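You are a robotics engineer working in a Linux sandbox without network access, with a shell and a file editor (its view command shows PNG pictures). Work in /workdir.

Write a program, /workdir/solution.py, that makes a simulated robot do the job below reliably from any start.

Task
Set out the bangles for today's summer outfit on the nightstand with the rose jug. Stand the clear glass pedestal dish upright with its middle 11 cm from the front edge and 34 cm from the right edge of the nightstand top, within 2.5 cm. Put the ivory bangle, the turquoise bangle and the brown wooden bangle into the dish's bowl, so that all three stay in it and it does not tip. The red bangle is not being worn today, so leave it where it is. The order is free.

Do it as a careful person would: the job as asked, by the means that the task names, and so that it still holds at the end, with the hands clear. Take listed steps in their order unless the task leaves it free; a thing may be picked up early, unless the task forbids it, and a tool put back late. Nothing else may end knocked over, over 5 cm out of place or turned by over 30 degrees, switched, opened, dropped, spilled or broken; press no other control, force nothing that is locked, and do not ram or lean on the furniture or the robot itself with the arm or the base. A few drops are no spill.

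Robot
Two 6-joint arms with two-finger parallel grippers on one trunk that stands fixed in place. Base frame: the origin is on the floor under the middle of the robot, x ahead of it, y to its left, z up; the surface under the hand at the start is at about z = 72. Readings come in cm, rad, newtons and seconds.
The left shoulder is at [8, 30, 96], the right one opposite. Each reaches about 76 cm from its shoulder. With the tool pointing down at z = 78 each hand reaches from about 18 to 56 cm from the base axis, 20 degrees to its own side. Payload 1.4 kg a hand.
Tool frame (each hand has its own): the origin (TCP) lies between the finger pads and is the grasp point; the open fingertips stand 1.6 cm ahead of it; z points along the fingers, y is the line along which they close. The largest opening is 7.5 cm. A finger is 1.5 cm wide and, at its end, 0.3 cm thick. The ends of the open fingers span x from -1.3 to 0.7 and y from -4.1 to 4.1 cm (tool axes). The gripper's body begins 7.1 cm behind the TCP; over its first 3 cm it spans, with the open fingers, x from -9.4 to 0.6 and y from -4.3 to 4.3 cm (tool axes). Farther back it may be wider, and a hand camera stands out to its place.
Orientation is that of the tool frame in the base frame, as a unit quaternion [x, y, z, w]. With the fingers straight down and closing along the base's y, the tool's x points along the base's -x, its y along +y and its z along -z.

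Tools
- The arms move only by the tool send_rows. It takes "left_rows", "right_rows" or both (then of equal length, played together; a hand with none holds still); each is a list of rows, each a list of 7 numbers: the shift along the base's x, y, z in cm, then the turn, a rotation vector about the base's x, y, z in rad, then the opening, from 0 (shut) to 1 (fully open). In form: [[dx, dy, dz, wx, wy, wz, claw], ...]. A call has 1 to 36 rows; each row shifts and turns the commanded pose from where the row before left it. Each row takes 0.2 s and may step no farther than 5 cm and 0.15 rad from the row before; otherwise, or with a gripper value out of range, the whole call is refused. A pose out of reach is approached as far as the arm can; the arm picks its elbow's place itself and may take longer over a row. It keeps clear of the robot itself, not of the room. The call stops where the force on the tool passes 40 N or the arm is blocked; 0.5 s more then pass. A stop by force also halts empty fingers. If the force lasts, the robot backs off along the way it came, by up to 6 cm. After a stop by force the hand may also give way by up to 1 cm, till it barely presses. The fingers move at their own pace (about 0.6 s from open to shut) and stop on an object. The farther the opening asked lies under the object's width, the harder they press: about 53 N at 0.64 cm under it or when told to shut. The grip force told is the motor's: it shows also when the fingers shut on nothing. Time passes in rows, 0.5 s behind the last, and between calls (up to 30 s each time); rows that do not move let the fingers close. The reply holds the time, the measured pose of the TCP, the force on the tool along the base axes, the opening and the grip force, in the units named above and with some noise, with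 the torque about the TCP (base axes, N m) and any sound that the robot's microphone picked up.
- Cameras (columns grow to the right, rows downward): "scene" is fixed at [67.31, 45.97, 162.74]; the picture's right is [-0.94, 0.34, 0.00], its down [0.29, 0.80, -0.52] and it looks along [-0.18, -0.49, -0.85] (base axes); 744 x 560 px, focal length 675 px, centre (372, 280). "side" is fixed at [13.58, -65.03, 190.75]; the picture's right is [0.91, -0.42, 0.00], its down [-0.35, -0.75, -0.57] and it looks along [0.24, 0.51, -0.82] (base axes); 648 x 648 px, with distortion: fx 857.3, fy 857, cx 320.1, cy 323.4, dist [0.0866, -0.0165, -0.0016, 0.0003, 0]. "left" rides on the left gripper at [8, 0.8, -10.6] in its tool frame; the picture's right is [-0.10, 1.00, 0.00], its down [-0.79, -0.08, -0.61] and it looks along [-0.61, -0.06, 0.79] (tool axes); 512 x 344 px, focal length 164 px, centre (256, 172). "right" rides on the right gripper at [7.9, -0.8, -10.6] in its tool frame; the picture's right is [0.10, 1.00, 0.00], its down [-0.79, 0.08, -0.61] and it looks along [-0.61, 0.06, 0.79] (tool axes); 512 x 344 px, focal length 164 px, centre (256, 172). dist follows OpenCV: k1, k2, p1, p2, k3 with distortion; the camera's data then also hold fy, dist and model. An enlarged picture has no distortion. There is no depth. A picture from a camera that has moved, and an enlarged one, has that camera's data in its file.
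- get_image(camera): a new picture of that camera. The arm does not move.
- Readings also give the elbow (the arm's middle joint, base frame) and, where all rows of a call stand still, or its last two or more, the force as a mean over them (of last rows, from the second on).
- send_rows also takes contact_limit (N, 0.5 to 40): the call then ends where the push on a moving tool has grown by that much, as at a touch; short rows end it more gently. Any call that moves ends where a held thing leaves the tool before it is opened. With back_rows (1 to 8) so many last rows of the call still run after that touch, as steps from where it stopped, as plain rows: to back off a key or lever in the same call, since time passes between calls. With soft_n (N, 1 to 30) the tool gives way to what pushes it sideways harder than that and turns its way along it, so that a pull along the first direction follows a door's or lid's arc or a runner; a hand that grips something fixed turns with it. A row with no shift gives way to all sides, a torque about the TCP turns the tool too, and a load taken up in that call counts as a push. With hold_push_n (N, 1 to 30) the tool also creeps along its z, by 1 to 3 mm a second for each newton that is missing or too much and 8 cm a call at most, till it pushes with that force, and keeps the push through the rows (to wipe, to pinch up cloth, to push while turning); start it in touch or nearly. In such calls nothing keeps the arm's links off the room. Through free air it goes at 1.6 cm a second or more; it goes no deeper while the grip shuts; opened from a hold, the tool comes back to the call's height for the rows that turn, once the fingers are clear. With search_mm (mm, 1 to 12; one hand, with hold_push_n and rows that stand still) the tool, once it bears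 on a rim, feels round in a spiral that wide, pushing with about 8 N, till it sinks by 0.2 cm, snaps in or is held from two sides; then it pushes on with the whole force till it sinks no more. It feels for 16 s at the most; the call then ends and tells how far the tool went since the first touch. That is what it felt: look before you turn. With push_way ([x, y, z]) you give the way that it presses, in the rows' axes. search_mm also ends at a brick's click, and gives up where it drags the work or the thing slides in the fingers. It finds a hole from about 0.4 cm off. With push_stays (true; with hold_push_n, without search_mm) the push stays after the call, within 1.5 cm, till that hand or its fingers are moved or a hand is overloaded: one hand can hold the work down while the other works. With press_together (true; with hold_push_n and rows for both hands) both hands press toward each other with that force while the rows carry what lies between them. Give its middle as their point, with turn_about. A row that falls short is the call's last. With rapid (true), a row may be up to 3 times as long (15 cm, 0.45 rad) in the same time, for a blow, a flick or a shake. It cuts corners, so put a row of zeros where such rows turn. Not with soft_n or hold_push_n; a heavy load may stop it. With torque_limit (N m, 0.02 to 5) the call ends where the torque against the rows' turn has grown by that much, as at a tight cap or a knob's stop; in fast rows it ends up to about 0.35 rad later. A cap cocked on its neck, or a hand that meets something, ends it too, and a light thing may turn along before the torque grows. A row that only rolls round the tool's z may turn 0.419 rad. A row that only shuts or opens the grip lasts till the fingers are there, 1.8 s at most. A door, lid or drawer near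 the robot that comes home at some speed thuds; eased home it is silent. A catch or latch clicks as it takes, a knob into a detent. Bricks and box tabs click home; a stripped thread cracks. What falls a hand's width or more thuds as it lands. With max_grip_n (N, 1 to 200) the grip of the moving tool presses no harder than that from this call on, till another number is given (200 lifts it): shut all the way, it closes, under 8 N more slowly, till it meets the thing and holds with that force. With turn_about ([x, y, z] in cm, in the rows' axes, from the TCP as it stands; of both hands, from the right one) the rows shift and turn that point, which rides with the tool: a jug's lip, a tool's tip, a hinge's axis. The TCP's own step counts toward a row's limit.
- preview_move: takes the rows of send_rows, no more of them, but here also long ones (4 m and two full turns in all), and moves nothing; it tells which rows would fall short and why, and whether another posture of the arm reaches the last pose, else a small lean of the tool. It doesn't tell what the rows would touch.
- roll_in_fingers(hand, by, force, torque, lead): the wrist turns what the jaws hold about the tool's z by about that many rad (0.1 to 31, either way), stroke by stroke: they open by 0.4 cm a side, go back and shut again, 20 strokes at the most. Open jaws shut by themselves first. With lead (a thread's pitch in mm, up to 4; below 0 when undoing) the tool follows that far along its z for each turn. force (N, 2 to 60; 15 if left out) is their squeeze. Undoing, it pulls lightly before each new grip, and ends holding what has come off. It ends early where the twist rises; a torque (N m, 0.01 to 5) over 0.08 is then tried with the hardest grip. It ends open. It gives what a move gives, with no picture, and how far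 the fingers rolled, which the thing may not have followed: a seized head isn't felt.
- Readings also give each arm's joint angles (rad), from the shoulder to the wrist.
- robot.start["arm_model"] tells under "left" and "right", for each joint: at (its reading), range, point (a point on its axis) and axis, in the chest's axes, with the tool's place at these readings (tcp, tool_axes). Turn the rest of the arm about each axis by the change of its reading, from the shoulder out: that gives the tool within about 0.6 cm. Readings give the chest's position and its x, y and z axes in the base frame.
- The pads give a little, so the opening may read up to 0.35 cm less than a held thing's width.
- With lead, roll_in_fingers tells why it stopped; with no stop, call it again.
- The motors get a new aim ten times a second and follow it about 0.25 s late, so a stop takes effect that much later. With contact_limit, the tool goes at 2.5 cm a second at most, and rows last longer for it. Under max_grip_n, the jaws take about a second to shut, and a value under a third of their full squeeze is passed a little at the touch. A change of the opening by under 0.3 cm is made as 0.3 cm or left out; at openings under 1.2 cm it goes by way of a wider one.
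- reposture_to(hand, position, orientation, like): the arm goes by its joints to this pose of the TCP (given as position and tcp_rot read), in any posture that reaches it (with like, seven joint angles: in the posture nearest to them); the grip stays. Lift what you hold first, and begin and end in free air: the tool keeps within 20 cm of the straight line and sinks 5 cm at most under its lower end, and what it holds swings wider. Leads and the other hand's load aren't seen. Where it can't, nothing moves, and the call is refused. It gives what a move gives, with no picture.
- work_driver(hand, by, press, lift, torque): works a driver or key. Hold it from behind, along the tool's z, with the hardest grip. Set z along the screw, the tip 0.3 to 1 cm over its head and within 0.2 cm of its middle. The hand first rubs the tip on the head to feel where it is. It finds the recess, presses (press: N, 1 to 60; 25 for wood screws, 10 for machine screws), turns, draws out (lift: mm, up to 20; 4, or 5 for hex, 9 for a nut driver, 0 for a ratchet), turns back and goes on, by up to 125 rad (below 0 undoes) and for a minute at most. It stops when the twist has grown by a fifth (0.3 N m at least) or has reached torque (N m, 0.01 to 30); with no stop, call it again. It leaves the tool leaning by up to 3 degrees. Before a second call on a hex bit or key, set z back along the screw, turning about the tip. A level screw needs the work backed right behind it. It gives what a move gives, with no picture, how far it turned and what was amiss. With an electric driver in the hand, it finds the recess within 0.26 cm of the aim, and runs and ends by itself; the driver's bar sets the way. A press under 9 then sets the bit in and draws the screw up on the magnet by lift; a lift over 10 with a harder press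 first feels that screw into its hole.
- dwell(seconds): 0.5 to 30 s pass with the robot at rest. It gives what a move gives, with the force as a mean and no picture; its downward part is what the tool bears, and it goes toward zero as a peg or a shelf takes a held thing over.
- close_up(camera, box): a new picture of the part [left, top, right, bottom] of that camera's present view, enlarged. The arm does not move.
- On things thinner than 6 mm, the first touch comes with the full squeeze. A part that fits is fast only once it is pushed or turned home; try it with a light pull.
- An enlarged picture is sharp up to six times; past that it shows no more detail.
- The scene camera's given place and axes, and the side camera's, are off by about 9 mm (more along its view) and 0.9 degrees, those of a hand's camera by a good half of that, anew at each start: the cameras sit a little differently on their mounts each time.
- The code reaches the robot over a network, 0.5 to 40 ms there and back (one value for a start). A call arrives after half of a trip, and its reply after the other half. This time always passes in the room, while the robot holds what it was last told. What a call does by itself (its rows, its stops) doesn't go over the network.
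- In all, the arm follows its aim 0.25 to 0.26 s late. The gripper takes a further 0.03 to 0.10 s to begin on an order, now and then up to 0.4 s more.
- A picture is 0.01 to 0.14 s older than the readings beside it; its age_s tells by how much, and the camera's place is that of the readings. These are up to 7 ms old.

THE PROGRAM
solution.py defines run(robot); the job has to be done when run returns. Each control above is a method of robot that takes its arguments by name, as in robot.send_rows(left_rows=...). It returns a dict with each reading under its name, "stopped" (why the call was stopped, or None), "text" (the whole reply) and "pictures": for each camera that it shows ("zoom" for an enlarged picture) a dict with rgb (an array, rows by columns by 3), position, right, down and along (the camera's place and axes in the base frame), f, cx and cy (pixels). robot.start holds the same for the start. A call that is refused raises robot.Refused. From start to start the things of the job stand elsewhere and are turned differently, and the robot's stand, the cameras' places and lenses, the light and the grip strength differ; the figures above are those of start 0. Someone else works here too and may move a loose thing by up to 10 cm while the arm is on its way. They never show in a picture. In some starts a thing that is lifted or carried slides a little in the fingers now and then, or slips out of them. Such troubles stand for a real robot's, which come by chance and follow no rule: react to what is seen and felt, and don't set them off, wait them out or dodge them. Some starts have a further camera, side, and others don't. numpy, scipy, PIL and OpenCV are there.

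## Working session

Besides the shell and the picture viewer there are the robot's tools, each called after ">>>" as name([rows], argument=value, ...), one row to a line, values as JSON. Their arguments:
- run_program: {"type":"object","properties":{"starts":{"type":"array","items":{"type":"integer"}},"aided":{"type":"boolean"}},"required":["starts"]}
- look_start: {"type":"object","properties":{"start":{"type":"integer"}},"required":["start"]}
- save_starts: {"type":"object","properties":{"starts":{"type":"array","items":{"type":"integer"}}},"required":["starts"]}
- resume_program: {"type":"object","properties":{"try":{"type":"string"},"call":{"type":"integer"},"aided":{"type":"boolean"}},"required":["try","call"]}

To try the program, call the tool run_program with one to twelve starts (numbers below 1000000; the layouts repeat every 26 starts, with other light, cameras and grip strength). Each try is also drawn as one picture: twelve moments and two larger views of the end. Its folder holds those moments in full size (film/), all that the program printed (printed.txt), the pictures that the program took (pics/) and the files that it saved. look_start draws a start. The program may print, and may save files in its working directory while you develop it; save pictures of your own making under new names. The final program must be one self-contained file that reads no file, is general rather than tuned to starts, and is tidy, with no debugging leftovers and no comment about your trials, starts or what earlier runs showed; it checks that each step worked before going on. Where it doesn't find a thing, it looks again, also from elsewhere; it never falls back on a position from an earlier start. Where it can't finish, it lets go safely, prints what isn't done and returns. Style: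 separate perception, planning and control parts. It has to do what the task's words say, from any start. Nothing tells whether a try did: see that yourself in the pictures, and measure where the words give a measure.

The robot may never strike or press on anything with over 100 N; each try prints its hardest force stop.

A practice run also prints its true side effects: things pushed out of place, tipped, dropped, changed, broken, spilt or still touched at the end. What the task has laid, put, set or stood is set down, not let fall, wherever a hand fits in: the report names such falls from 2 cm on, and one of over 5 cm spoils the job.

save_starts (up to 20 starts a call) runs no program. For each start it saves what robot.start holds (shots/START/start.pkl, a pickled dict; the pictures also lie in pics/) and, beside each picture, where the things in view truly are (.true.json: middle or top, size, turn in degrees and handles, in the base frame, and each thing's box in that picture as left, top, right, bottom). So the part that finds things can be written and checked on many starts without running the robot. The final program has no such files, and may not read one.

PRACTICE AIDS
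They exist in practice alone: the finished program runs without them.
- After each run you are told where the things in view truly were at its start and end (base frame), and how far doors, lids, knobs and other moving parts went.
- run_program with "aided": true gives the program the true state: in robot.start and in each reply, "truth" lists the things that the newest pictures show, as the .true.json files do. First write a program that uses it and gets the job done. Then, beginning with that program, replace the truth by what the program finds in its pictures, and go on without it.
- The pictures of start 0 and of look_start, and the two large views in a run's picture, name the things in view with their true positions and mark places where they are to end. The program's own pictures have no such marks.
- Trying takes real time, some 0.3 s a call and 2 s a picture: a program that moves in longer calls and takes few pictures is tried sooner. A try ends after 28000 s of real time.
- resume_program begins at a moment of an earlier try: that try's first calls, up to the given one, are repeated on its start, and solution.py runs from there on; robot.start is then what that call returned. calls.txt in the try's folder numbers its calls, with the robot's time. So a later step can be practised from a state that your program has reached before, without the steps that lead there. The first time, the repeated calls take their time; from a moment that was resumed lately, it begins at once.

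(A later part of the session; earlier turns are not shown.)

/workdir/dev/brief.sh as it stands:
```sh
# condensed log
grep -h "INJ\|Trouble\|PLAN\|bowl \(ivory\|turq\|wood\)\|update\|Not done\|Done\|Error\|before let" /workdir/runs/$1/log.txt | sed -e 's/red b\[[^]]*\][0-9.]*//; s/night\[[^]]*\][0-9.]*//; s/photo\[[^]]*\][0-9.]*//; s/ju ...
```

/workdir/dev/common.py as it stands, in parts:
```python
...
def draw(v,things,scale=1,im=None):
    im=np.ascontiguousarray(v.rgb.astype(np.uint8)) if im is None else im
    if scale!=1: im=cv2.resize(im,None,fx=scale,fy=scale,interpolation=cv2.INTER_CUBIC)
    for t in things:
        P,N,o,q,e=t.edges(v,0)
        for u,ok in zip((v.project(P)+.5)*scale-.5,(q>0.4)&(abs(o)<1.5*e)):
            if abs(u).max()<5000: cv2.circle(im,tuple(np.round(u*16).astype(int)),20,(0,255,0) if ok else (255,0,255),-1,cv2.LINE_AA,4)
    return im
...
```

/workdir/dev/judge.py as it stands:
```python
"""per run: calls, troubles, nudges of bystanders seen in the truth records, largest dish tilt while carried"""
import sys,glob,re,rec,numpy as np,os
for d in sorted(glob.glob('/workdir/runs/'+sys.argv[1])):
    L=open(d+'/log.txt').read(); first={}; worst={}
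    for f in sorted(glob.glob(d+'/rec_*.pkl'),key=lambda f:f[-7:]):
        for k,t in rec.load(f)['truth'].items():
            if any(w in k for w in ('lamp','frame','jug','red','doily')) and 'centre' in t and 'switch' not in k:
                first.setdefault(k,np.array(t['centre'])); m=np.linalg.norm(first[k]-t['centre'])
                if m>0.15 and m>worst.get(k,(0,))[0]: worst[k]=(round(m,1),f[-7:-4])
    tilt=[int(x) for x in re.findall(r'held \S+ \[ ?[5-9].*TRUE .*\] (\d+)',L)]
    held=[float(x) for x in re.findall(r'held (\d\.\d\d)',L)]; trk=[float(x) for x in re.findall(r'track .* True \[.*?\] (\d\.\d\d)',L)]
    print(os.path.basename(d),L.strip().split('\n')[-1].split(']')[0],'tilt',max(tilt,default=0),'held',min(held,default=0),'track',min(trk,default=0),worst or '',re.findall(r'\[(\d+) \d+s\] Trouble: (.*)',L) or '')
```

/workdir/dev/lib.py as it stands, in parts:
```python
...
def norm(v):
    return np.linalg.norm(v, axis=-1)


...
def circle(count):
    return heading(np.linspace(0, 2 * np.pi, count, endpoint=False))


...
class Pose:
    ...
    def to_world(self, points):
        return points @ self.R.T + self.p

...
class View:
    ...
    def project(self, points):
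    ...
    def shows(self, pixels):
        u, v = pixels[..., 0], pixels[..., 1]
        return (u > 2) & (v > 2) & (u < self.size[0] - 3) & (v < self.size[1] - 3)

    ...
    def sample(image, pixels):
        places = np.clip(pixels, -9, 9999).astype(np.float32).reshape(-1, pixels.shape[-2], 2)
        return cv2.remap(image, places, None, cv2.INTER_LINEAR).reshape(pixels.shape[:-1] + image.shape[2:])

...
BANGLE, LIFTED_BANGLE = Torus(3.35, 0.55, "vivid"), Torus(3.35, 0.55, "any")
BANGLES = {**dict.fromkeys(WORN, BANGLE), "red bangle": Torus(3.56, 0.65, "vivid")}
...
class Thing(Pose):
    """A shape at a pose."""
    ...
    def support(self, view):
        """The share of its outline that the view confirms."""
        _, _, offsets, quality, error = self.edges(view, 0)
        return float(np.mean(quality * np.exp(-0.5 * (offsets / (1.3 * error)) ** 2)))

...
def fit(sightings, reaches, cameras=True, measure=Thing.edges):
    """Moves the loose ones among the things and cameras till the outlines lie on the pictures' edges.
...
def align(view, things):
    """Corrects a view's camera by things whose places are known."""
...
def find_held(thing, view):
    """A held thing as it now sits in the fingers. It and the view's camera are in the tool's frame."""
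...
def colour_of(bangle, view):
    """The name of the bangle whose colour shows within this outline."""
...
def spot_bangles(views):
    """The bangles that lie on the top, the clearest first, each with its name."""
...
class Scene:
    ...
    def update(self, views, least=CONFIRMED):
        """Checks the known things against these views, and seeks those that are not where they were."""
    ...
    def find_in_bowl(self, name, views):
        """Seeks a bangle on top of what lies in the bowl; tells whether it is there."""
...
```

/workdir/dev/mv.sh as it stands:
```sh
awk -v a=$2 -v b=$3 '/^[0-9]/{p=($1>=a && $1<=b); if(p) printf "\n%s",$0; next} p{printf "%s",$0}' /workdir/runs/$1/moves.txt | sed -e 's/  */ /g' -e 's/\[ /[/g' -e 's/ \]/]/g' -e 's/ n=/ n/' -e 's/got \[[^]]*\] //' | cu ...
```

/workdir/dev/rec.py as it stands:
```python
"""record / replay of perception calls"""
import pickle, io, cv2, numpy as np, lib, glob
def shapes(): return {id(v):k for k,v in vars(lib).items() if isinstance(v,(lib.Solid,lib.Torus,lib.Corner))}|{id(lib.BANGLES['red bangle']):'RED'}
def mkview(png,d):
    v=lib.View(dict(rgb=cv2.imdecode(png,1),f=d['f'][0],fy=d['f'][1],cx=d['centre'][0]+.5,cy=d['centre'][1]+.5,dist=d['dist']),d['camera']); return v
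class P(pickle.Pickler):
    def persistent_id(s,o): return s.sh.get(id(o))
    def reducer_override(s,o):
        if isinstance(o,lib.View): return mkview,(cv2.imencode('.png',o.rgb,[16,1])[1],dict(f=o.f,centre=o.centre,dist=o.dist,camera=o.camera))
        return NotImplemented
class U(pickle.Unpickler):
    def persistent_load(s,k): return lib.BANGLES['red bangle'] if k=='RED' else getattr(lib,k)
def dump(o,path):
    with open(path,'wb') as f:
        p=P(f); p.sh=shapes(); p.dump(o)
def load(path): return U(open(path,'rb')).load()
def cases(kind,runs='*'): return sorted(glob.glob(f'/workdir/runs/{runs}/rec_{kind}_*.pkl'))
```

>>> run_program(starts=[142,72,117,118,119,120], aided=true)

```text
start 142: the program ran to its end; ended at 360 s after 368 calls; force stops 1, the hardest at 40 N; side effects: none; picture: runs/026_start142/film.png
truly, at the start (base frame, cm): glass pedestal dish middle [68.0, -1.5, 78.4], turned -90.0 degrees; right nightstand top top [45.0, 4.5, 72.0], turned -90.0 degrees; ivory bangle middle [39.0, -10.4, 72.5], turned 166.0 degrees; glass compote top [68.0, -1.5, 80.9], turned -90.0 degrees; turquoise bangle middle [46.0, 14.0, 72.5], turned 149.0 degrees; wooden bangle middle [46.2, 26.7, 72.5], turned -42.0 degrees; red bangle middle [42.0, -23.0, 72.6], turned -90.0 degrees; dried petal ball middle [64.5, -20.5, 84.8], turned -90.0 degrees; lace doily middle [60.5, -20.5, 72.0], its own corners [[55.0, -10.2, 72.1], [50.2, -26.0, 72.1], [70.8, -26.0, 72.1], [70.9, -15.0, 72.1]], 100% lying open; rose jug middle [65.1, -22.1, 79.0], turned -70.0 degrees; right bedside lamp middle [62.8, 25.9, 89.4], turned -90.0 degrees; white octagonal photo frame middle [61.6, 8.4, 81.5], turned -93.0 degrees; right lamp switch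 middle [69.2, 21.4, 77.1], turned to 12.0 degrees (shut -12.0, open 12.0); right felt-lined drawer middle [53.3, 4.5, 64.1], slid to 0.0 (shut 0.0, open 27.0)
truly, at the end (base frame, cm): glass pedestal dish middle [47.6, 2.3, 78.4], turned -69.0 degrees; right nightstand top top [45.0, 4.5, 72.0], turned -90.0 degrees; ivory bangle middle [47.7, 2.0, 84.1], turned 155.0 degrees; glass compote top [47.6, 2.3, 80.9], turned -69.0 degrees; turquoise bangle middle [47.5, 2.2, 83.1], turned 146.0 degrees; wooden bangle middle [47.2, 2.4, 85.1], turned -69.0 degrees; red bangle middle [42.0, -23.0, 72.6], turned -90.0 degrees; dried petal ball middle [64.5, -20.5, 84.8], turned -90.0 degrees; right bedside lamp middle [62.8, 25.9, 89.4], turned -90.0 degrees; white octagonal photo frame middle [61.6, 8.4, 81.5], turned -93.0 degrees; rose jug middle [65.1, -22.1, 79.0], turned -70.0 degrees; lace doily middle [60.5, -20.5, 72.0], its own corners [[55.0, -10.2, 72.1], [50.2, -26.0, 72.1], [70.8, -26.0, 72.1], [70.9, -15.0, 72.1]], 100% lying open; right lamp switch middle [69.2, 21.4, 77.1], turned to 12.0 degrees (shut -12.0, open 12.0)
truly, parts that move: right lamp switch turns from -12 (shut) to 12 (open) degrees: 12 at the start, 12 to 12 on the way, 12 at the end; right felt-lined drawer slides from 0 (shut) to 270 (open) mm: 0 at the start, 0 to 0 on the way, 0 at the end; right pull-out tray slides from 0 (shut) to 260 (open) mm: 0 at the start, 0 to 0 on the way, 0 at the end; upper right bedside drawer slides from 0 (shut) to 300 (open) mm: 0 at the start, 0 to 0 on the way, 0 at the end
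Trouble: stopped in row 1 (left hand): the force on the tool passed its limit at 40 N (the readings are from after the stop); the commanded pose is now the measured one
Done.

start 72: the program ran to its end; ended at 352 s after 355 calls; force stops 0; side effects: none; picture: runs/026_start72/film.png
truly, at the start (base frame, cm): glass pedestal dish middle [73.0, -11.5, 78.4], turned -90.0 degrees; right nightstand top top [50.0, -5.5, 72.0], turned -90.0 degrees; ivory bangle middle [44.1, -21.5, 72.5], turned 84.0 degrees; glass compote top [73.0, -11.5, 80.9], turned -90.0 degrees; turquoise bangle middle [45.8, 7.7, 72.5], turned -103.0 degrees; wooden bangle middle [47.4, 24.2, 72.5], turned -2.0 degrees; red bangle middle [47.0, -33.0, 72.6], turned -90.0 degrees; dried petal ball middle [69.5, -30.5, 84.8], turned -90.0 degrees; lace doily middle [65.5, -30.5, 72.0], its own corners [[60.0, -20.2, 72.1], [55.2, -36.0, 72.1], [75.8, -36.0, 72.1], [75.9, -25.0, 72.1]], 100% lying open; rose jug middle [70.1, -32.1, 79.0], turned -70.0 degrees; right bedside lamp middle [67.8, 15.9, 89.4], turned -90.0 degrees; white octagonal photo frame middle [66.6, -1.6, 81.5], turned -93.0 degrees; right felt-lined drawer middle [58.3, -5.5, 64.1], slid to 0.0 (shut 0.0, open 27.0); right lamp switch middle [74.2, 11.4, 77.1], turned to 12.0 degrees (shut -12.0, open 12.0)
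truly, at the end (base frame, cm): glass pedestal dish middle [52.1, -8.3, 78.4], turned -77.0 degrees; right nightstand top top [50.0, -5.5, 72.0], turned -90.0 degrees; ivory bangle middle [52.0, -8.3, 83.1], turned 75.0 degrees; glass compote top [52.1, -8.3, 80.9], turned -77.0 degrees; turquoise bangle middle [52.1, -8.6, 84.1], turned -111.0 degrees; wooden bangle middle [52.0, -8.0, 85.1], turned -24.0 degrees; red bangle middle [47.0, -33.0, 72.6], turned -90.0 degrees; right bedside lamp middle [67.8, 15.9, 89.4], turned -90.0 degrees; dried petal ball middle [69.5, -30.5, 84.8], turned -90.0 degrees; white octagonal photo frame middle [66.6, -1.6, 81.5], turned -93.0 degrees; rose jug middle [70.1, -32.1, 79.0], turned -70.0 degrees; lace doily middle [65.5, -30.5, 72.0], its own corners [[60.0, -20.2, 72.1], [55.2, -36.0, 72.1], [75.8, -36.0, 72.1], [75.9, -25.0, 72.1]], 100% lying open
truly, parts that move: right felt-lined drawer slides from 0 (shut) to 270 (open) mm: 0 at the start, 0 to 0 on the way, 0 at the end; right lamp switch turns from -12 (shut) to 12 (open) degrees: 12 at the start, 12 to 12 on the way, 12 at the end; right pull-out tray slides from 0 (shut) to 260 (open) mm: 0 at the start, 0 to 0 on the way, 0 at the end; upper right bedside drawer slides from 0 (shut) to 300 (open) mm: 0 at the start, 0 to 0 on the way, 0 at the end
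Done.

start 117: the program ran to its end; ended at 294 s after 310 calls; force stops 0; side effects: none; picture: runs/026_start117/film.png
truly, at the start (base frame, cm): glass pedestal dish middle [68.0, -1.5, 78.4], turned -90.0 degrees; right nightstand top top [45.0, 4.5, 72.0], turned -90.0 degrees; ivory bangle middle [40.8, -9.8, 72.5], turned -88.0 degrees; glass compote top [68.0, -1.5, 80.9], turned -90.0 degrees; turquoise bangle middle [41.8, 14.1, 72.5], turned -102.0 degrees; wooden bangle middle [39.9, 25.8, 72.5], turned -149.0 degrees; red bangle middle [42.0, -23.0, 72.6], turned -90.0 degrees; dried petal ball middle [64.5, -20.5, 84.8], turned -90.0 degrees; lace doily middle [60.5, -20.5, 72.0], its own corners [[55.0, -10.2, 72.1], [50.2, -26.0, 72.1], [70.8, -26.0, 72.1], [70.9, -15.0, 72.1]], 100% lying open; rose jug middle [65.1, -22.1, 79.0], turned -70.0 degrees; right bedside lamp middle [62.8, 25.9, 89.4], turned -90.0 degrees; white octagonal photo frame middle [61.6, 8.4, 81.5], turned -93.0 degrees; right felt-lined drawer middle [53.3, 4.5, 64.1], slid to 0.0 (shut 0.0, open 27.0)
truly, at the end (base frame, cm): glass pedestal dish middle [47.2, 2.0, 78.4], turned -65.0 degrees; right nightstand top top [45.0, 4.5, 72.0], turned -90.0 degrees; ivory bangle middle [47.2, 2.2, 83.1], turned -74.0 degrees; glass compote top [47.2, 2.0, 80.9], turned -65.0 degrees; turquoise bangle middle [46.9, 1.8, 84.0], turned -109.0 degrees; wooden bangle middle [47.1, 1.9, 85.0], turned -176.0 degrees; red bangle middle [42.0, -23.0, 72.6], turned -90.0 degrees; dried petal ball middle [64.5, -20.5, 84.8], turned -90.0 degrees; right bedside lamp middle [62.8, 25.9, 89.4], turned -90.0 degrees; white octagonal photo frame middle [61.6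, 8.4, 81.5], turned -93.0 degrees; rose jug middle [65.1, -22.1, 79.0], turned -70.0 degrees; lace doily middle [60.5, -20.5, 72.0], its own corners [[54.8, -10.3, 72.1], [50.2, -26.1, 72.1], [70.9, -26.0, 72.1], [70.8, -14.9, 72.1]], 100% lying open
truly, parts that move: right felt-lined drawer slides from 0 (shut) to 270 (open) mm: 0 at the start, 0 to 0 on the way, 0 at the end; right pull-out tray slides from 0 (shut) to 260 (open) mm: 0 at the start, 0 to 0 on the way, 0 at the end; upper right bedside drawer slides from 0 (shut) to 300 (open) mm: 0 at the start, 0 to 0 on the way, 0 at the end; right lamp switch turns from -12 (shut) to 12 (open) degrees: 12 at the start, 12 to 12 on the way, 12 at the end
Trouble: the held thing has left the tool
Done.

start 118: the program ran to its end; ended at 296 s after 300 calls; force stops 0; side effects: none; picture: runs/026_start118/film.png
truly, at the start (base frame, cm): glass pedestal dish middle [63.0, -6.5, 78.4], turned -90.0 degrees; right nightstand top top [40.0, -0.5, 72.0], turned -90.0 degrees; ivory bangle middle [35.9, -16.4, 72.5], turned -34.0 degrees; glass compote top [63.0, -6.5, 80.9], turned -90.0 degrees; turquoise bangle middle [35.2, 12.0, 72.5], turned 115.0 degrees; wooden bangle middle [38.7, 26.0, 72.5], turned 50.0 degrees; red bangle middle [37.0, -28.0, 72.6], turned -90.0 degrees; dried petal ball middle [59.5, -25.5, 84.8], turned -90.0 degrees; rose jug middle [60.1, -27.1, 79.0], turned -70.0 degrees; lace doily middle [55.5, -25.5, 72.0], its own corners [[50.0, -15.2, 72.1], [45.2, -31.0, 72.1], [65.8, -31.0, 72.1], [65.9, -20.0, 72.1]], 100% lying open; right bedside lamp middle [57.8, 20.9, 89.4], turned -90.0 degrees; white octagonal photo frame middle [56.6, 3.4,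 81.5], turned -93.0 degrees; right lamp switch middle [64.2, 16.4, 77.1], turned to 12.0 degrees (shut -12.0, open 12.0); right felt-lined drawer middle [48.3, -0.5, 64.1], slid to 0.0 (shut 0.0, open 27.0); right pull-out tray middle [52.8, -0.5, 58.3], slid to 0.0 (shut 0.0, open 26.0)
truly, at the end (base frame, cm): glass pedestal dish middle [42.4, -3.0, 78.4], turned -71.0 degrees; right nightstand top top [40.0, -0.5, 72.0], turned -90.0 degrees; ivory bangle middle [42.1, -2.7, 83.1], turned -46.0 degrees; glass compote top [42.4, -3.0, 80.9], turned -71.0 degrees; turquoise bangle middle [42.3, -3.3, 85.0], turned 93.0 degrees; wooden bangle middle [42.6, -3.0, 84.0], turned 17.0 degrees; red bangle middle [37.0, -28.0, 72.6], turned -90.0 degrees; dried petal ball middle [59.5, -25.5, 84.8], turned -90.0 degrees; right bedside lamp middle [57.8, 20.9, 89.4], turned -90.0 degrees; white octagonal photo frame middle [56.6, 3.4, 81.5], turned -93.0 degrees; rose jug middle [60.1, -27.1, 79.0], turned -70.0 degrees; lace doily middle [55.5, -25.5, 72.0], its own corners [[50.0, -15.2, 72.1], [45.2, -31.0, 72.1], [65.8, -31.0, 72.1], [65.9, -20.0, 72.1]], 100% lying open; right lamp switch middle [64.2, 16.4, 77.1], turned to 12.0 degrees (shut -12.0, open 12.0); right felt-lined drawer middle [48.3, -0.5, 64.1], slid to 0.0 (shut 0.0, open 27.0)
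truly, parts that move: right lamp switch turns from -12 (shut) to 12 (open) degrees: 12 at the start, 12 to 12 on the way, 12 at the end; right felt-lined drawer slides from 0 (shut) to 270 (open) mm: 0 at the start, 0 to 0 on the way, 0 at the end; right pull-out tray slides from 0 (shut) to 260 (open) mm: 0 at the start, 0 to 0 on the way, 0 at the end; upper right bedside drawer slides from 0 (shut) to 300 (open) mm: 0 at the start, 0 to 0 on the way, 0 at the end
Trouble: the held thing has left the tool
Done.

start 119: the program ran to its end; ended at 255 s after 276 calls; force stops 0; side effects: none; picture: runs/026_start119/film.png
truly, at the start (base frame, cm): glass pedestal dish middle [63.0, -11.5, 78.4], turned -90.0 degrees; right nightstand top top [40.0, -5.5, 72.0], turned -90.0 degrees; ivory bangle middle [34.1, -23.1, 72.5], turned -92.0 degrees; glass compote top [63.0, -11.5, 80.9], turned -90.0 degrees; turquoise bangle middle [35.5, 9.4, 72.5], turned 90.0 degrees; wooden bangle middle [38.2, 23.2, 72.5], turned 56.0 degrees; red bangle middle [37.0, -33.0, 72.6], turned -90.0 degrees; dried petal ball middle [59.5, -30.5, 84.8], turned -90.0 degrees; rose jug middle [60.1, -32.1, 79.0], turned -70.0 degrees; lace doily middle [55.5, -30.5, 72.0], its own corners [[50.0, -20.2, 72.1], [45.2, -36.0, 72.1], [65.8, -36.0, 72.1], [65.9, -25.0, 72.1]], 100% lying open; right bedside lamp middle [57.8, 15.9, 89.4], turned -90.0 degrees; right lamp switch middle [64.2, 11.4, 77.1], turned to 12.0 degrees (shut -12.0, open 12.0); white octagonal photo frame middle [56.6, -1.6, 81.5], turned -93.0 degrees; right felt-lined drawer middle [48.3, -5.5, 64.1], slid to 0.0 (shut 0.0, open 27.0); right pull-out tray middle [52.8, -5.5, 58.3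], slid to 0.0 (shut 0.0, open 26.0)
truly, at the end (base frame, cm): glass pedestal dish middle [42.3, -8.1, 78.4], turned -68.0 degrees; right nightstand top top [40.0, -5.5, 72.0], turned -90.0 degrees; ivory bangle middle [42.3, -8.2, 83.1], turned -100.0 degrees; glass compote top [42.3, -8.1, 80.9], turned -68.0 degrees; turquoise bangle middle [42.1, -8.2, 84.1], turned 78.0 degrees; wooden bangle middle [42.3, -8.1, 85.1], turned 25.0 degrees; red bangle middle [37.0, -33.0, 72.6], turned -90.0 degrees; dried petal ball middle [59.5, -30.5, 84.8], turned -90.0 degrees; right bedside lamp middle [57.8, 15.9, 89.4], turned -90.0 degrees; rose jug middle [60.1, -32.1, 79.0], turned -70.0 degrees; white octagonal photo frame middle [56.6, -1.6, 81.5], turned -93.0 degrees; lace doily middle [55.5, -30.5, 72.0], its own corners [[50.0, -20.2, 72.1], [45.2, -36.0, 72.1], [65.8, -36.0, 72.1], [65.9, -25.0, 72.1]], 100% lying open; right lamp switch middle [64.2, 11.4, 77.1], turned to 12.0 degrees (shut -12.0, open 12.0); right felt-lined drawer middle [48.3, -5.5, 64.1], slid to 0.0 (shut 0.0, open 27.0)
truly, parts that move: right lamp switch turns from -12 (shut) to 12 (open) degrees: 12 at the start, 12 to 12 on the way, 12 at the end; right felt-lined drawer slides from 0 (shut) to 270 (open) mm: 0 at the start, 0 to 0 on the way, 0 at the end; right pull-out tray slides from 0 (shut) to 260 (open) mm: 0 at the start, 0 to 0 on the way, 0 at the end; upper right bedside drawer slides from 0 (shut) to 300 (open) mm: 0 at the start, 0 to 0 on the way, 0 at the end
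Done.

start 120: the program ran to its end; ended at 253 s after 288 calls; force stops 0; side effects: none; picture: runs/026_start120/film.png
truly, at the start (base frame, cm): glass pedestal dish middle [63.0, -1.5, 78.4], turned -90.0 degrees; right nightstand top top [40.0, 4.5, 72.0], turned -90.0 degrees; ivory bangle middle [35.8, -12.3, 72.5], turned 87.0 degrees; glass compote top [63.0, -1.5, 80.9], turned -90.0 degrees; turquoise bangle middle [36.5, 12.2, 72.5], turned -177.0 degrees; wooden bangle middle [37.3, 24.0, 72.5], turned -58.0 degrees; red bangle middle [37.0, -23.0, 72.6], turned -90.0 degrees; dried petal ball middle [59.5, -20.5, 84.8], turned -90.0 degrees; rose jug middle [60.1, -22.1, 79.0], turned -70.0 degrees; lace doily middle [55.5, -20.5, 72.0], its own corners [[50.0, -10.2, 72.1], [45.2, -26.0, 72.1], [65.8, -26.0, 72.1], [65.9, -15.0, 72.1]], 100% lying open; right bedside lamp middle [57.8, 25.9, 89.4], turned -90.0 degrees; white octagonal photo frame middle [56.6, 8.4, 81.5], turned -93.0 degrees; right lamp switch middle [64.2, 21.4, 77.1], turned to 12.0 degrees (shut -12.0, open 12.0); right felt-lined drawer middle [48.3, 4.5, 64.1], slid to 0.0 (shut 0.0, open 27.0)
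truly, at the end (base frame, cm): glass pedestal dish middle [42.6, 2.2, 78.4], turned -66.0 degrees; right nightstand top top [40.0, 4.5, 72.0], turned -90.0 degrees; ivory bangle middle [42.4, 2.0, 83.1], turned 98.0 degrees; glass compote top [42.6, 2.2, 80.9], turned -66.0 degrees; turquoise bangle middle [36.5, 12.2, 72.5], turned -177.0 degrees; wooden bangle middle [42.5, 2.1, 84.0], turned -85.0 degrees; red bangle middle [37.0, -23.0, 72.6], turned -90.0 degrees; dried petal ball middle [59.5, -20.5, 84.8], turned -90.0 degrees; right bedside lamp middle [57.8, 25.9, 89.4], turned -90.0 degrees; white octagonal photo frame middle [56.6, 8.4, 81.5], turned -93.0 degrees; rose jug middle [60.1, -22.1, 79.0], turned -70.0 degrees; lace doily middle [55.5, -20.5, 72.0], its own corners [[50.0, -10.2, 72.1], [45.2, -26.0, 72.1], [65.8, -26.0, 72.1], [65.9, -15.0, 72.1]], 100% lying open; right lamp switch middle [64.2, 21.4, 77.1], turned to 12.0 degrees (shut -12.0, open 12.0); right felt-lined drawer middle [48.3, 4.5, 64.1], slid to 0.0 (shut 0.0, open 27.0)
truly, parts that move: right lamp switch turns from -12 (shut) to 12 (open) degrees: 12 at the start, 12 to 12 on the way, 12 at the end; right felt-lined drawer slides from 0 (shut) to 270 (open) mm: 0 at the start, 0 to 0 on the way, 0 at the end; upper right bedside drawer slides from 0 (shut) to 300 (open) mm: 0 at the start, 0 to 0 on the way, 0 at the end; right pull-out tray slides from 0 (shut) to 260 (open) mm: 0 at the start, 0 to 0 on the way, 0 at the end
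Trouble: no hand can take the turquoise bangle
Trouble: no hand can take the ivory bangle
Trouble: no hand can take the turquoise bangle
Trouble: no hand can take the ivory bangle
Trouble: no hand can take the turquoise bangle
Trouble: no hand can take the ivory bangle
Trouble: no hand can take the turquoise bangle
Trouble: no hand can take the ivory bangle
Trouble: no hand can take the turquoise bangle
Trouble: no hand can take the ivory bangle
Trouble: no hand can take the turquoise bangle
Not done: the ivory bangle is not in the bowl; the turquoise bangle is not in the bowl
```

```bash
cd /workdir/dev && python judge.py '026_*' | cut -c1-260; ./brief.sh 026_start120 | cut -c1-200 | head -24; echo; grep -n -B12 -A6 "STOP" ../runs/026_start142/log.txt | cut -c1-200
```

```text
026_start117 [309 294s tilt 4 held 0.46 track 0.49  [('63', 'the held thing has left the tool')]
026_start118 [298 296s tilt 2 held 0.51 track 0.45  [('172', 'the held thing has left the tool')]
026_start119 [276 255s tilt 4 held 0.46 track 0.47  
026_start120 [288 253s tilt 2 held 0.48 track 0.5  [('146', 'no hand can take the turquoise bangle'), ('208', 'no hand can take the ivory bangle'), ('216', 'no hand can take the turquoise bangle'), ('224', 'no hand can take the ivory bangle'), ('232', 'no hand
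026_start142 [368 360s tilt 3 held 0.52 track 0.5  [('235', 'stopped in row 1 (left hand): the force on the tool passed its limit at 40 N (the readings are from after the stop); the commanded pose is now the measured one')]
026_start72 [355 352s tilt 1 held 0.47 track 0.54  
[25 21s] update 9 views; ivory[ 36.2 -12.5]0.93 woode[37.6 23.8]0.79 turqu[36.8 12. ]0.84 dish[63.4 -1.5]0.58 bowl [] missing [] dish_err 21.15
[25 21s] PLAN dish dish right 0.8 0.85 1.0 6.4
[79 85s] before let go [42.88 1.95 71.96] tilt 1.0 TRUE [42.5, 2.1, 78.5] 1
[92 98s] update 4 views; ivory[ 36.2 -12.5]0.91 woode[37.7 23.8]0.81 turqu[36.9 12. ]0.84 dish[43. 2.1]0.63 bowl [] missing [] dish_err 0.79
[92 98s] PLAN ivory ivory right 0.54 0.0 1.0 10.9 [43. 2.07 84.43]
[130 133s] before let go [43.16 1.93 84.41] tilt 0.1 TRUE [42.1, 2.0, 84.6] 1
[135 137s] bowl ivory True (([-0.26, -0.13, 10.95]), 11) TRUE [42.2, 2.0, 83.1] 13
[146 148s] update 4 views; woode[37.7 23.8]0.79 turqu[36.9 12. ]0.85 dish[43. 2.1]0.59 ivory[36.9 12. ]0.85 bowl [] missing [] dish_err 0.77
[146 148s] PLAN turquoise NONE None [42.97 2.06 84.47]
[146 148s] PLAN turquoise NONE None [ 42.5 -12.5 72.55]
[146 148s] Trouble: no hand can take the turquoise
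[154 153s] update 4 views; woode[37.7 23.8]0.80 turqu[36.9 12. ]0.83 dish[43. 2.1]0.59 ivory[36.9 12. ]0.83 bowl [] missing [] dish_err 0.77
[154 153s] PLAN wooden wooden left 0.3 0.0 1.0 7.7 [42.96 2.07 84.46]
[193 186s] before let go [42.89 1.86 84.48] tilt 0.5 TRUE [42.5, 2.1, 84.5] 0
[198 190s] bowl wooden True (([-0.08, -0.08, 11.95]), 7) TRUE [42.5, 2.1, 84.0] 7
[208 200s] update 4 views; turqu[36.9 12. ]0.83 dish[43. 2.1]0.62 ivory[36.9 12. ]0.83 bowl ['wooden'] missing [] dish_err 0.77
[208 200s] PLAN ivory NONE None [42.98 2.06 85.6 ]
[208 200s] PLAN ivory NONE None [44.36 20.51 72.55]
[208 200s] Trouble: no hand can take the ivory
[216 205s] update 4 views; turqu[36.9 12.1]0.83 dish[43. 2.1]0.62 ivory[36.9 12.1]0.83 bowl ['wooden'] missing [] dish_err 0.78
[216 205s] PLAN turquoise NONE None [42.98 2.07 85.61]
[216 205s] PLAN turquoise NONE None [44.36 20.51 72.55]
[216 205s] Trouble: no hand can take the turquoise
[224 210s] update 4 views; turqu[36.9 12. ]0.83 dish[43. 2.1]0.61 ivory[36.9 12. ]0.83 bowl ['wooden'] missing [] dish_err 0.78

98-[204 202s] PLAN wooden bangle wooden bangle left 0.66 0.0 1.0 15.5 [47.06 15.74 72.55]
99-[207 208s]   way [35.  23.1 99.7] [39.5 27.2 93.5] [44.4 29.7 86.4] cost 25 clear 4.1
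100-[209 212s]   locate tool [46.49 29.98 82.1 ] err [ 0.11 -0.14  0.36] [-0.2 -1.1  1.8] gap 3.62
101-[210 212s] track wooden bangle True [46.3  26.8  72.67] 0.69 cam [ 0.14 -0.16  0.4 ] [0.  0.6 0.2] TRUE [46.2, 26.7, 72.5] 0
102-[212 214s]   locate tool [46.05 30.19 77.93] err [ 0.01 -0.07  0.49] [ 0.  -1.2  2. ] gap 3.62
103-[213 214s] track wooden bangle True [46.3  26.8  72.67] 0.72 cam [-0.1   0.13  0.01] [-0.  -0.  -0.2] TRUE [46.2, 26.7, 72.5] 0
104-[215 215s]   locate tool [45.97 30.37 75.23] err [-0.08  0.18  0.58] [-0.1 -1.   2.2] gap 3.62
105-[216 215s] track wooden bangle True [46.3  26.8  72.67] 0.58 cam [0.11 0.33 0.19] [ 0.   0.2 -0. ] TRUE [46.2, 26.7, 72.5] 0
106-[224 221s] lower 0.23 tool [46.38 30.19 73.93] err [0.04 0.26 0.61] [-0.  -1.1  2.2] gap 3.62 off [0.32 0.01 0.23] TRUE [46.2, 26.7, 72.5] 0
107-[230 228s] held 0.57 [ 0.59 -3.36  1.61] d [-0.52  0.06  0.98] lean 31.3 TRUE [47.3, 26.6, 75.0] 0
108-[230 228s] pinched tool [47.15 30.14 76.47] err [0.04 0.26 0.61] [-0.  -1.1  2.2] gap 0.96 TRUE [47.3, 26.6, 75.0] 0
109-[230 228s]   way [47.2 30.1 76.5] [46.7 23.6 76.2] cost 11 clear 4.3
110:[235 234s] STOP stopped in row 1 (left hand): the force on the tool passed its limit at 40 N (the readings are from after the stop); the commanded pose is now the measured one
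111-[235 234s] Trouble: stopped in row 1 (left hand): the force on the tool passed its limit at 40 N (the readings are from after the stop); the commanded pose is now the measured one
112-[235 234s]   way [47.4 20.1 76.9] [47.1 23.5 81.2] cost 6 clear 5.7
113-[245 245s] lower 0.53 tool [47.32 23.32 73.72] err [0.04 0.26 0.61] [-0.  -1.1  2.2] gap 0.94 off [ 0.23 -0.15  0.53] TRUE [46.6, 19.4, 73.8] 23
114-[245 245s] before let go [47.22 19.59 73.13] tilt 3.0 TRUE [46.6, 19.4, 73.8] 23
115-[247 246s] let go tool [46.98 23.   73.55] err [0.04 0.26 0.61] [-0.  -1.1  2.2] gap 3.6 TRUE [46.7, 19.1, 72.5] 0 TRUE [47.6, 2.3, 78.4] 0
116-[249 250s]   way [47.2 23.2 79.6] [41.9 22.5 86.7] [37.1 22.5 96.2] cost 25 clear 6.0
```

```bash
cd /workdir/dev && cat > t15.py <<'E'
import rec, lib, numpy as np, cv2
from lib import *
from common import draw, sheet
np.set_printoptions(precision=2,suppress=True,linewidth=200)
d=rec.load('/workdir/runs/026_start120/rec_update_146.pkl'); s,views=d['args'][:2]
s.update(views); ims=[]
ring=s.things['turquoise bangle']
for v in views:
    px=v.project(ring.to_world(ring.shape.radius*circle(40)))
    print('%.2f'%ring.support(v),colour_of(ring,v),np.median(v.sample(v.rgb,px)[v.shows(px)],0))
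    u=v.project(ring.p).astype(int); a=np.pad(v.rgb,((60,60),(60,60),(0,0)))[u[1]:u[1]+120,u[0]:u[0]+120]
    ims.append(cv2.resize(a,(360,360),interpolation=cv2.INTER_CUBIC))
print([(n,r.p) for n,r in spot_bangles(views)])
d=rec.load('/workdir/runs/026_start142/rec_held_230.pkl'); t,v=d['args']
r=find_held(t,v); same=Thing(t.shape,t.p,t.R,[0.1]*3+[0.03]*3); fit([(same,v)],(0.3,0.2,0.2)); print(r.support(v),same.support(v),t.support(v))
row=[cv2.resize(x,(480,480)) for x in (v.rgb,draw(v,[r]),draw(v,[same]))]
cv2.imwrite('/workdir/view/a.png',np.vstack([np.hstack(ims),np.hstack(row)])[...,::-1])
E
python t15.py; ./mv.sh 026_start142 224 236 | cut -c1-220
```

```text
0.74 turquoise bangle [116.  184.  171.5]
0.05 ivory bangle [46.  44.  37.5]
0.76 turquoise bangle [163.5 248.  241.5]
0.94 ivory bangle [242.5 255.  255. ]
[('ivory bangle', array([36.87, 12.02, 72.57])), ('ivory bangle', array([37.66, 23.84, 72.58])), ('red bangle', array([ 37.62, -23.12,  72.66])), ('red bangle', array([ 37.58, -23.35,  72.61])), ('red bangle', array([ 37.33, -23.4 ,  72.59])), ('ivory bangle', array([38.61, -7.2 , 72.54]))]
0.5699504534114164 0.26667249806505594 0.21802021863820054

224 n1 cmd [0. 0. -0.25] [0. 0. 0.] at [46.34 29.93 73.32] F [-5. -0.1 8.2] gap 3.62 ([46.2, 26.7, 72.5], 0) short [0. -0.01 -0.23] [0. 0. 0.]
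225 n1 cmd [0. 0. 0.] [0. 0. 0.] at [46.98 29.91 73.29] F [-2.1 0.7 3.8] gap 0.96 ([47.2, 26.6, 72.5], 0) short [-0.64 0.02 0.03] [-0.1 1.7 -0.]
226 n1 cmd [0. 0. 0.] [0. 0. 0.] at [46.98 29.91 73.29] F [-2.3 0.8 3.9] gap 0.96 ([47.2, 26.6, 72.5], 0) short [0. 0. 0.] [0. 0. 0.]
227 n6 cmd [0.12 0. 3.13] [0. -0.4 0.] at [46.6 29.95 75.26] F [3.4 0.1 -4.8] gap 0.96 ([46.8, 26.6, 74.4], 1) short [0.38 -0.04 0.53] [0.1 -1.5 -0.1]
228 n3 cmd [0.08 -0.04 0.34] [0.1 -1.4 -0.1] at [46.5 29.9 75.59] F [2.8 0.9 -3.] gap 0.96 ([46.7, 26.6, 74.7], 1) short [0.48 0.01 0.2] [0.1 -0.5 0.]
229 n2 cmd [0.38 0.01 -0.38] [0.1 0.6 0.] at [47.11 29.88 75.86] F [-2.4 0.3 -0.2] gap 0.96 ([47.3, 26.6, 75.0], 0) short [-0.13 0.03 -0.07] [-0. 0. 0.1]
231 n9 cmd [0.16 -10.89 -0.16] [-15.4 -28.4 -14.8] at [47.44 19.69 76.02] F [-4.8 5.9 15.4] gap 0.96 ([47.1, 16.3, 76.3], 31) short [-0.36 -0.48 -0.44] [-2.1 1.4 -0.7]
232 n1 cmd [-0.36 -0.48 -0.44] [-2.1 1.4 -0.7] at [47.42 19.65 75.99] F [-5.4 6.1 18.] gap 0.96 ([47.1, 16.3, 76.3], 32) short [-0.34 -0.44 -0.41] [-1.9 1.3 -0.6]
233 n1 cmd [-0.34 -0.44 -0.41] [-1.9 1.3 -0.6] at [47.34 19.69 76.11] F [-9.2 6.7 25.7] gap 0.96 ([47.0, 16.3, 76.5], 32) short [-0.26 -0.48 -0.53] [-0.8 1.3 -0.4]
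234 n2 cmd [-0.43 -0.46 -0.79] [-0.6 2.1 -0.4] at [47.3 19.65 76.13] F [-11.8 11.3 31.8] gap 0.96 ([47.0, 16.3, 76.6], 32) short [-0.22 -0.44 -0.55] [-0.5 1.5 -0.3]
235 n1 cmd [-0.22 -0.44 -0.55] [-0.5 1.5 -0.3] at [47.39 19.85 76.32] F [-0.4 -0.2 1.1] gap 0.96 ([47.0, 16.4, 76.5], 32)
236 n6 cmd [0.1 3.66 5.09] [-1.2 0.7 0.2] at [47.26 23.19 80.78] F [2.3 -1. -6.2] gap 0.96 ([46.8, 19.5, 81.1], 32) short [-0.21 0.02 -0.2] [0.9 0.1 0.1]
```

View /workdir/view/a.png

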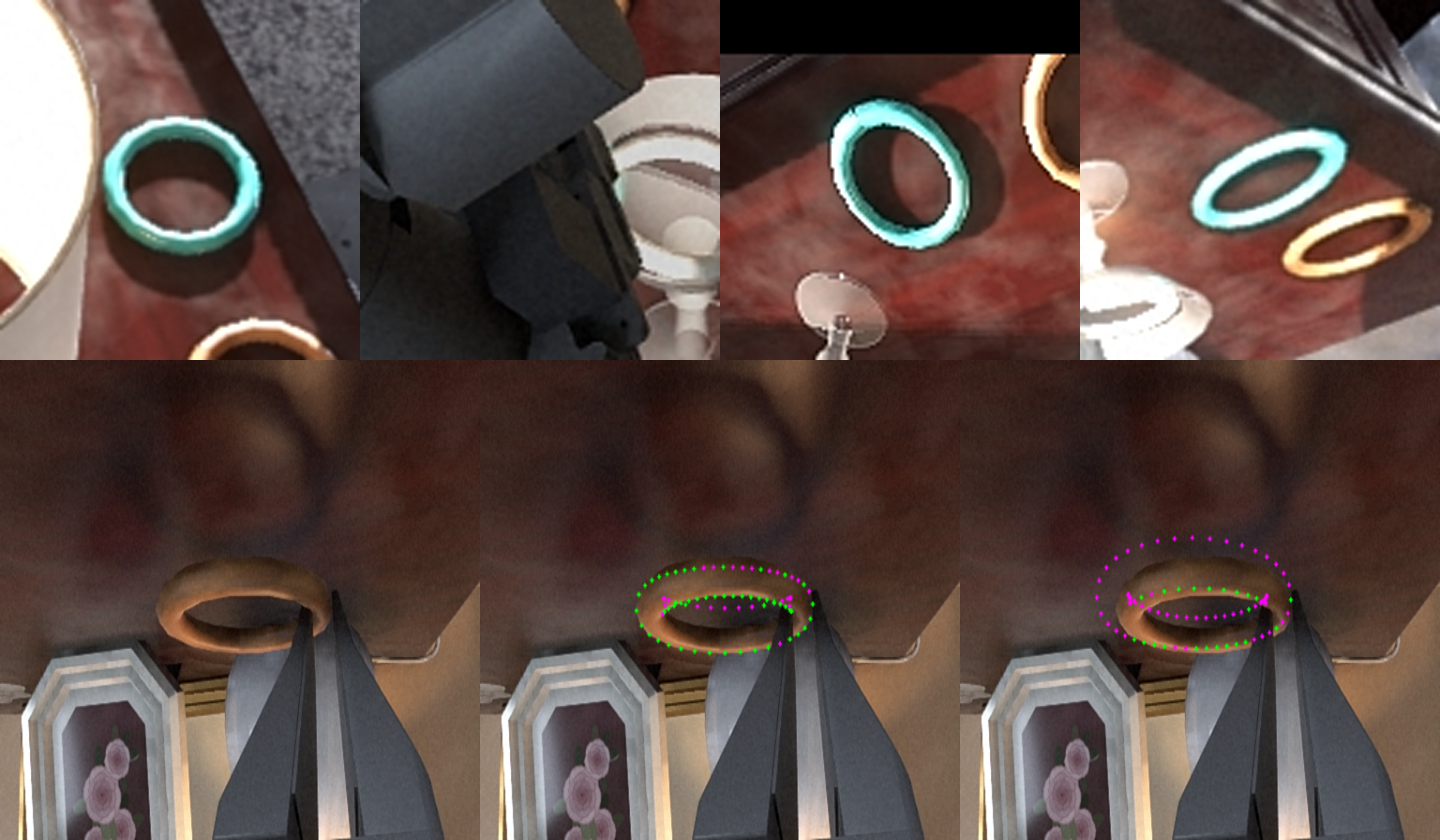

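```bash
cd /workdir/dev && ls ../runs | cut -c1-3 | uniq -c | tail -12 | tr '\n' ' '; cat > c1.py <<'E'
import rec, lib, numpy as np, glob, sys, pickle
from lib import *
out=[]
runs=[d for d in sorted(glob.glob('/workdir/runs/0*')) if glob.glob(d+'/rec_update_*')][int(sys.argv[1])::2]
def px(ring,v):
    p=v.project(ring.to_world(ring.shape.radius*circle(40))); return v.sample(v.rgb,p)[v.shows(p)].astype(float)
for d in runs:
    for f in sorted(glob.glob(d+'/rec_update_*.pkl'))[1:3]:
        try: r=rec.load(f); s,views=r['args'][:2]
        except Exception as e: continue
        for v in views: align(v,s.things.values())
        for n,t in s.things.items():
            T=r['truth'].get(n)
            if n in BANGLES and T and norm(np.array(T['centre'])-t.p)<1.3:
                out.append((f[14:],n,'top',[(t.support(v),px(t,v)) for v in views]))
    for f in sorted(glob.glob(d+'/rec_bowl_*.pkl')):
        try: r=rec.load(f); s,n,views=r['args']
        except Exception as e: continue
        T=r['truth'].get(n)
        if T and T['centre'][2]>80 and s.find_in_bowl(n,views):
            t=Thing(LIFTED_BANGLE,s.in_bowl[n].p+s.things['dish'].p,s.in_bowl[n].R)
            out.append((f[14:],n,'bowl',[(t.support(v),px(t,v)) for v in views]))
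pickle.dump(out,open('col%s.pkl'%sys.argv[1],'wb')); print(len(runs),len(out))
E
time (python c1.py 0 & python c1.py 1; wait)
```

```text
      6 015       8 016       8 017       4 018       1 019       1 020       4 021       4 022       8 023       6 024       6 025       6 026 32 300
33 310
real	1m20.224s
user	2m33.253s
sys	0m0.892s
```

```bash
cd /workdir/dev && cat > c2.py <<'E'
import pickle, numpy as np, cv2
from collections import Counter
D=pickle.load(open('col0.pkl','rb'))+pickle.load(open('col1.pkl','rb'))
def old(p):
    red,green,blue=np.median(p,0)+1
    if green>1.25*red: return 'turquoise bangle'
    if min(red,green,blue)>0.68*max(red,green,blue): return 'ivory bangle'
    return 'wooden bangle' if green-blue>0.18*(red-min(green,blue)) else 'red bangle'
if __name__=='__main__':
    C=Counter()
    for f,n,w,V in D:
        for k,(s,p) in enumerate(V):
            if s>0.35:
                o=old(p); C[w,n[:4],o[:4]]+=1
                if o!=n: print(f,n,k,'%.2f'%s,o[:4],np.median(p,0),'clip %.2f'%np.mean(p.max(1)>250),'best' if s==max(x for x,_ in V) else '')
    print(sorted(C.items()))
    im=np.full((700,1400,3),30,np.uint8); col={'ivor':(255,255,255),'turq':(0,255,255),'wood':(255,170,0),'red ':(255,40,40)}
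    for f,n,w,V in D:
        for s,p in V:
            if s>0.35:
                for j,m in enumerate((np.median(p,0),p.mean(0))):
                    r,g,b=m/m.max(); cv2.circle(im,(int(700*j+300+380*(r-g)),int(600-900*(g-b))),2 if w=='top' else 4,col[n[:4]],-1 if w=='top' else 1)
    for j in (0,1):
        for x in np.arange(-0.6,1,0.2): cv2.putText(im,'%.1f'%x,(int(700*j+300+380*x)-10,695),0,0.4,(200,200,200))
        for y in np.arange(0,0.7,0.1): cv2.putText(im,'%.1f'%y,(700*j,int(600-900*y)),0,0.4,(200,200,200))
    cv2.imwrite('/workdir/view/a.png',im[...,::-1])
E
python c2.py
```

```text
013_start19/rec_update_047.pkl wooden bangle 1 0.46 ivor [52.  55.5 55. ] clip 0.00 
013_start19/rec_update_067.pkl wooden bangle 1 0.46 ivor [49.5 54.5 55. ] clip 0.00 
015_start19/rec_update_143.pkl wooden bangle 0 0.38 ivor [49.  51.5 49.5] clip 0.00 
015_start19/rec_update_143.pkl wooden bangle 1 0.47 ivor [59.5 56.  54.5] clip 0.00 
016_start11/rec_update_095.pkl wooden bangle 0 0.44 ivor [47.5 49.5 42.5] clip 0.00 
016_start11/rec_update_095.pkl wooden bangle 1 0.36 ivor [51.  50.  44.5] clip 0.00 
026_start120/rec_update_092.pkl wooden bangle 3 0.84 ivor [255.  246.5 181. ] clip 0.68 best
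026_start120/rec_update_092.pkl turquoise bangle 3 0.93 ivor [243.5 255.  255. ] clip 1.00 best
026_start120/rec_update_146.pkl wooden bangle 2 0.40 ivor [253.  228.  189.5] clip 0.57 
026_start120/rec_update_146.pkl wooden bangle 3 0.80 ivor [255. 248. 180.] clip 0.70 best
026_start120/rec_update_146.pkl turquoise bangle 3 0.94 ivor [242.5 255.  255. ] clip 1.00 best
013_start4/rec_update_143.pkl wooden bangle 0 0.39 ivor [43.  37.5 33.5] clip 0.00 
015_start9/rec_update_165.pkl turquoise bangle 0 0.38 ivor [131.  160.5 153. ] clip 0.00 
016_start6/rec_bowl_219.pkl ivory bangle 0 0.40 turq [66.  91.5 94. ] clip 0.00 
016_start6/rec_bowl_219.pkl ivory bangle 1 0.37 turq [ 76.  109.5 111.5] clip 0.00 
[(('bowl', 'ivor', 'ivor'), 59), (('bowl', 'ivor', 'turq'), 2), (('bowl', 'turq', 'turq'), 56), (('bowl', 'wood', 'wood'), 57), (('top', 'ivor', 'ivor'), 300), (('top', 'red ', 'red '), 476), (('top', 'turq', 'ivor'), 3), (('top', 'turq', 'turq'), 461), (('top', 'wood', 'ivor'), 10), (('top', 'wood', 'wood'), 444)]
```

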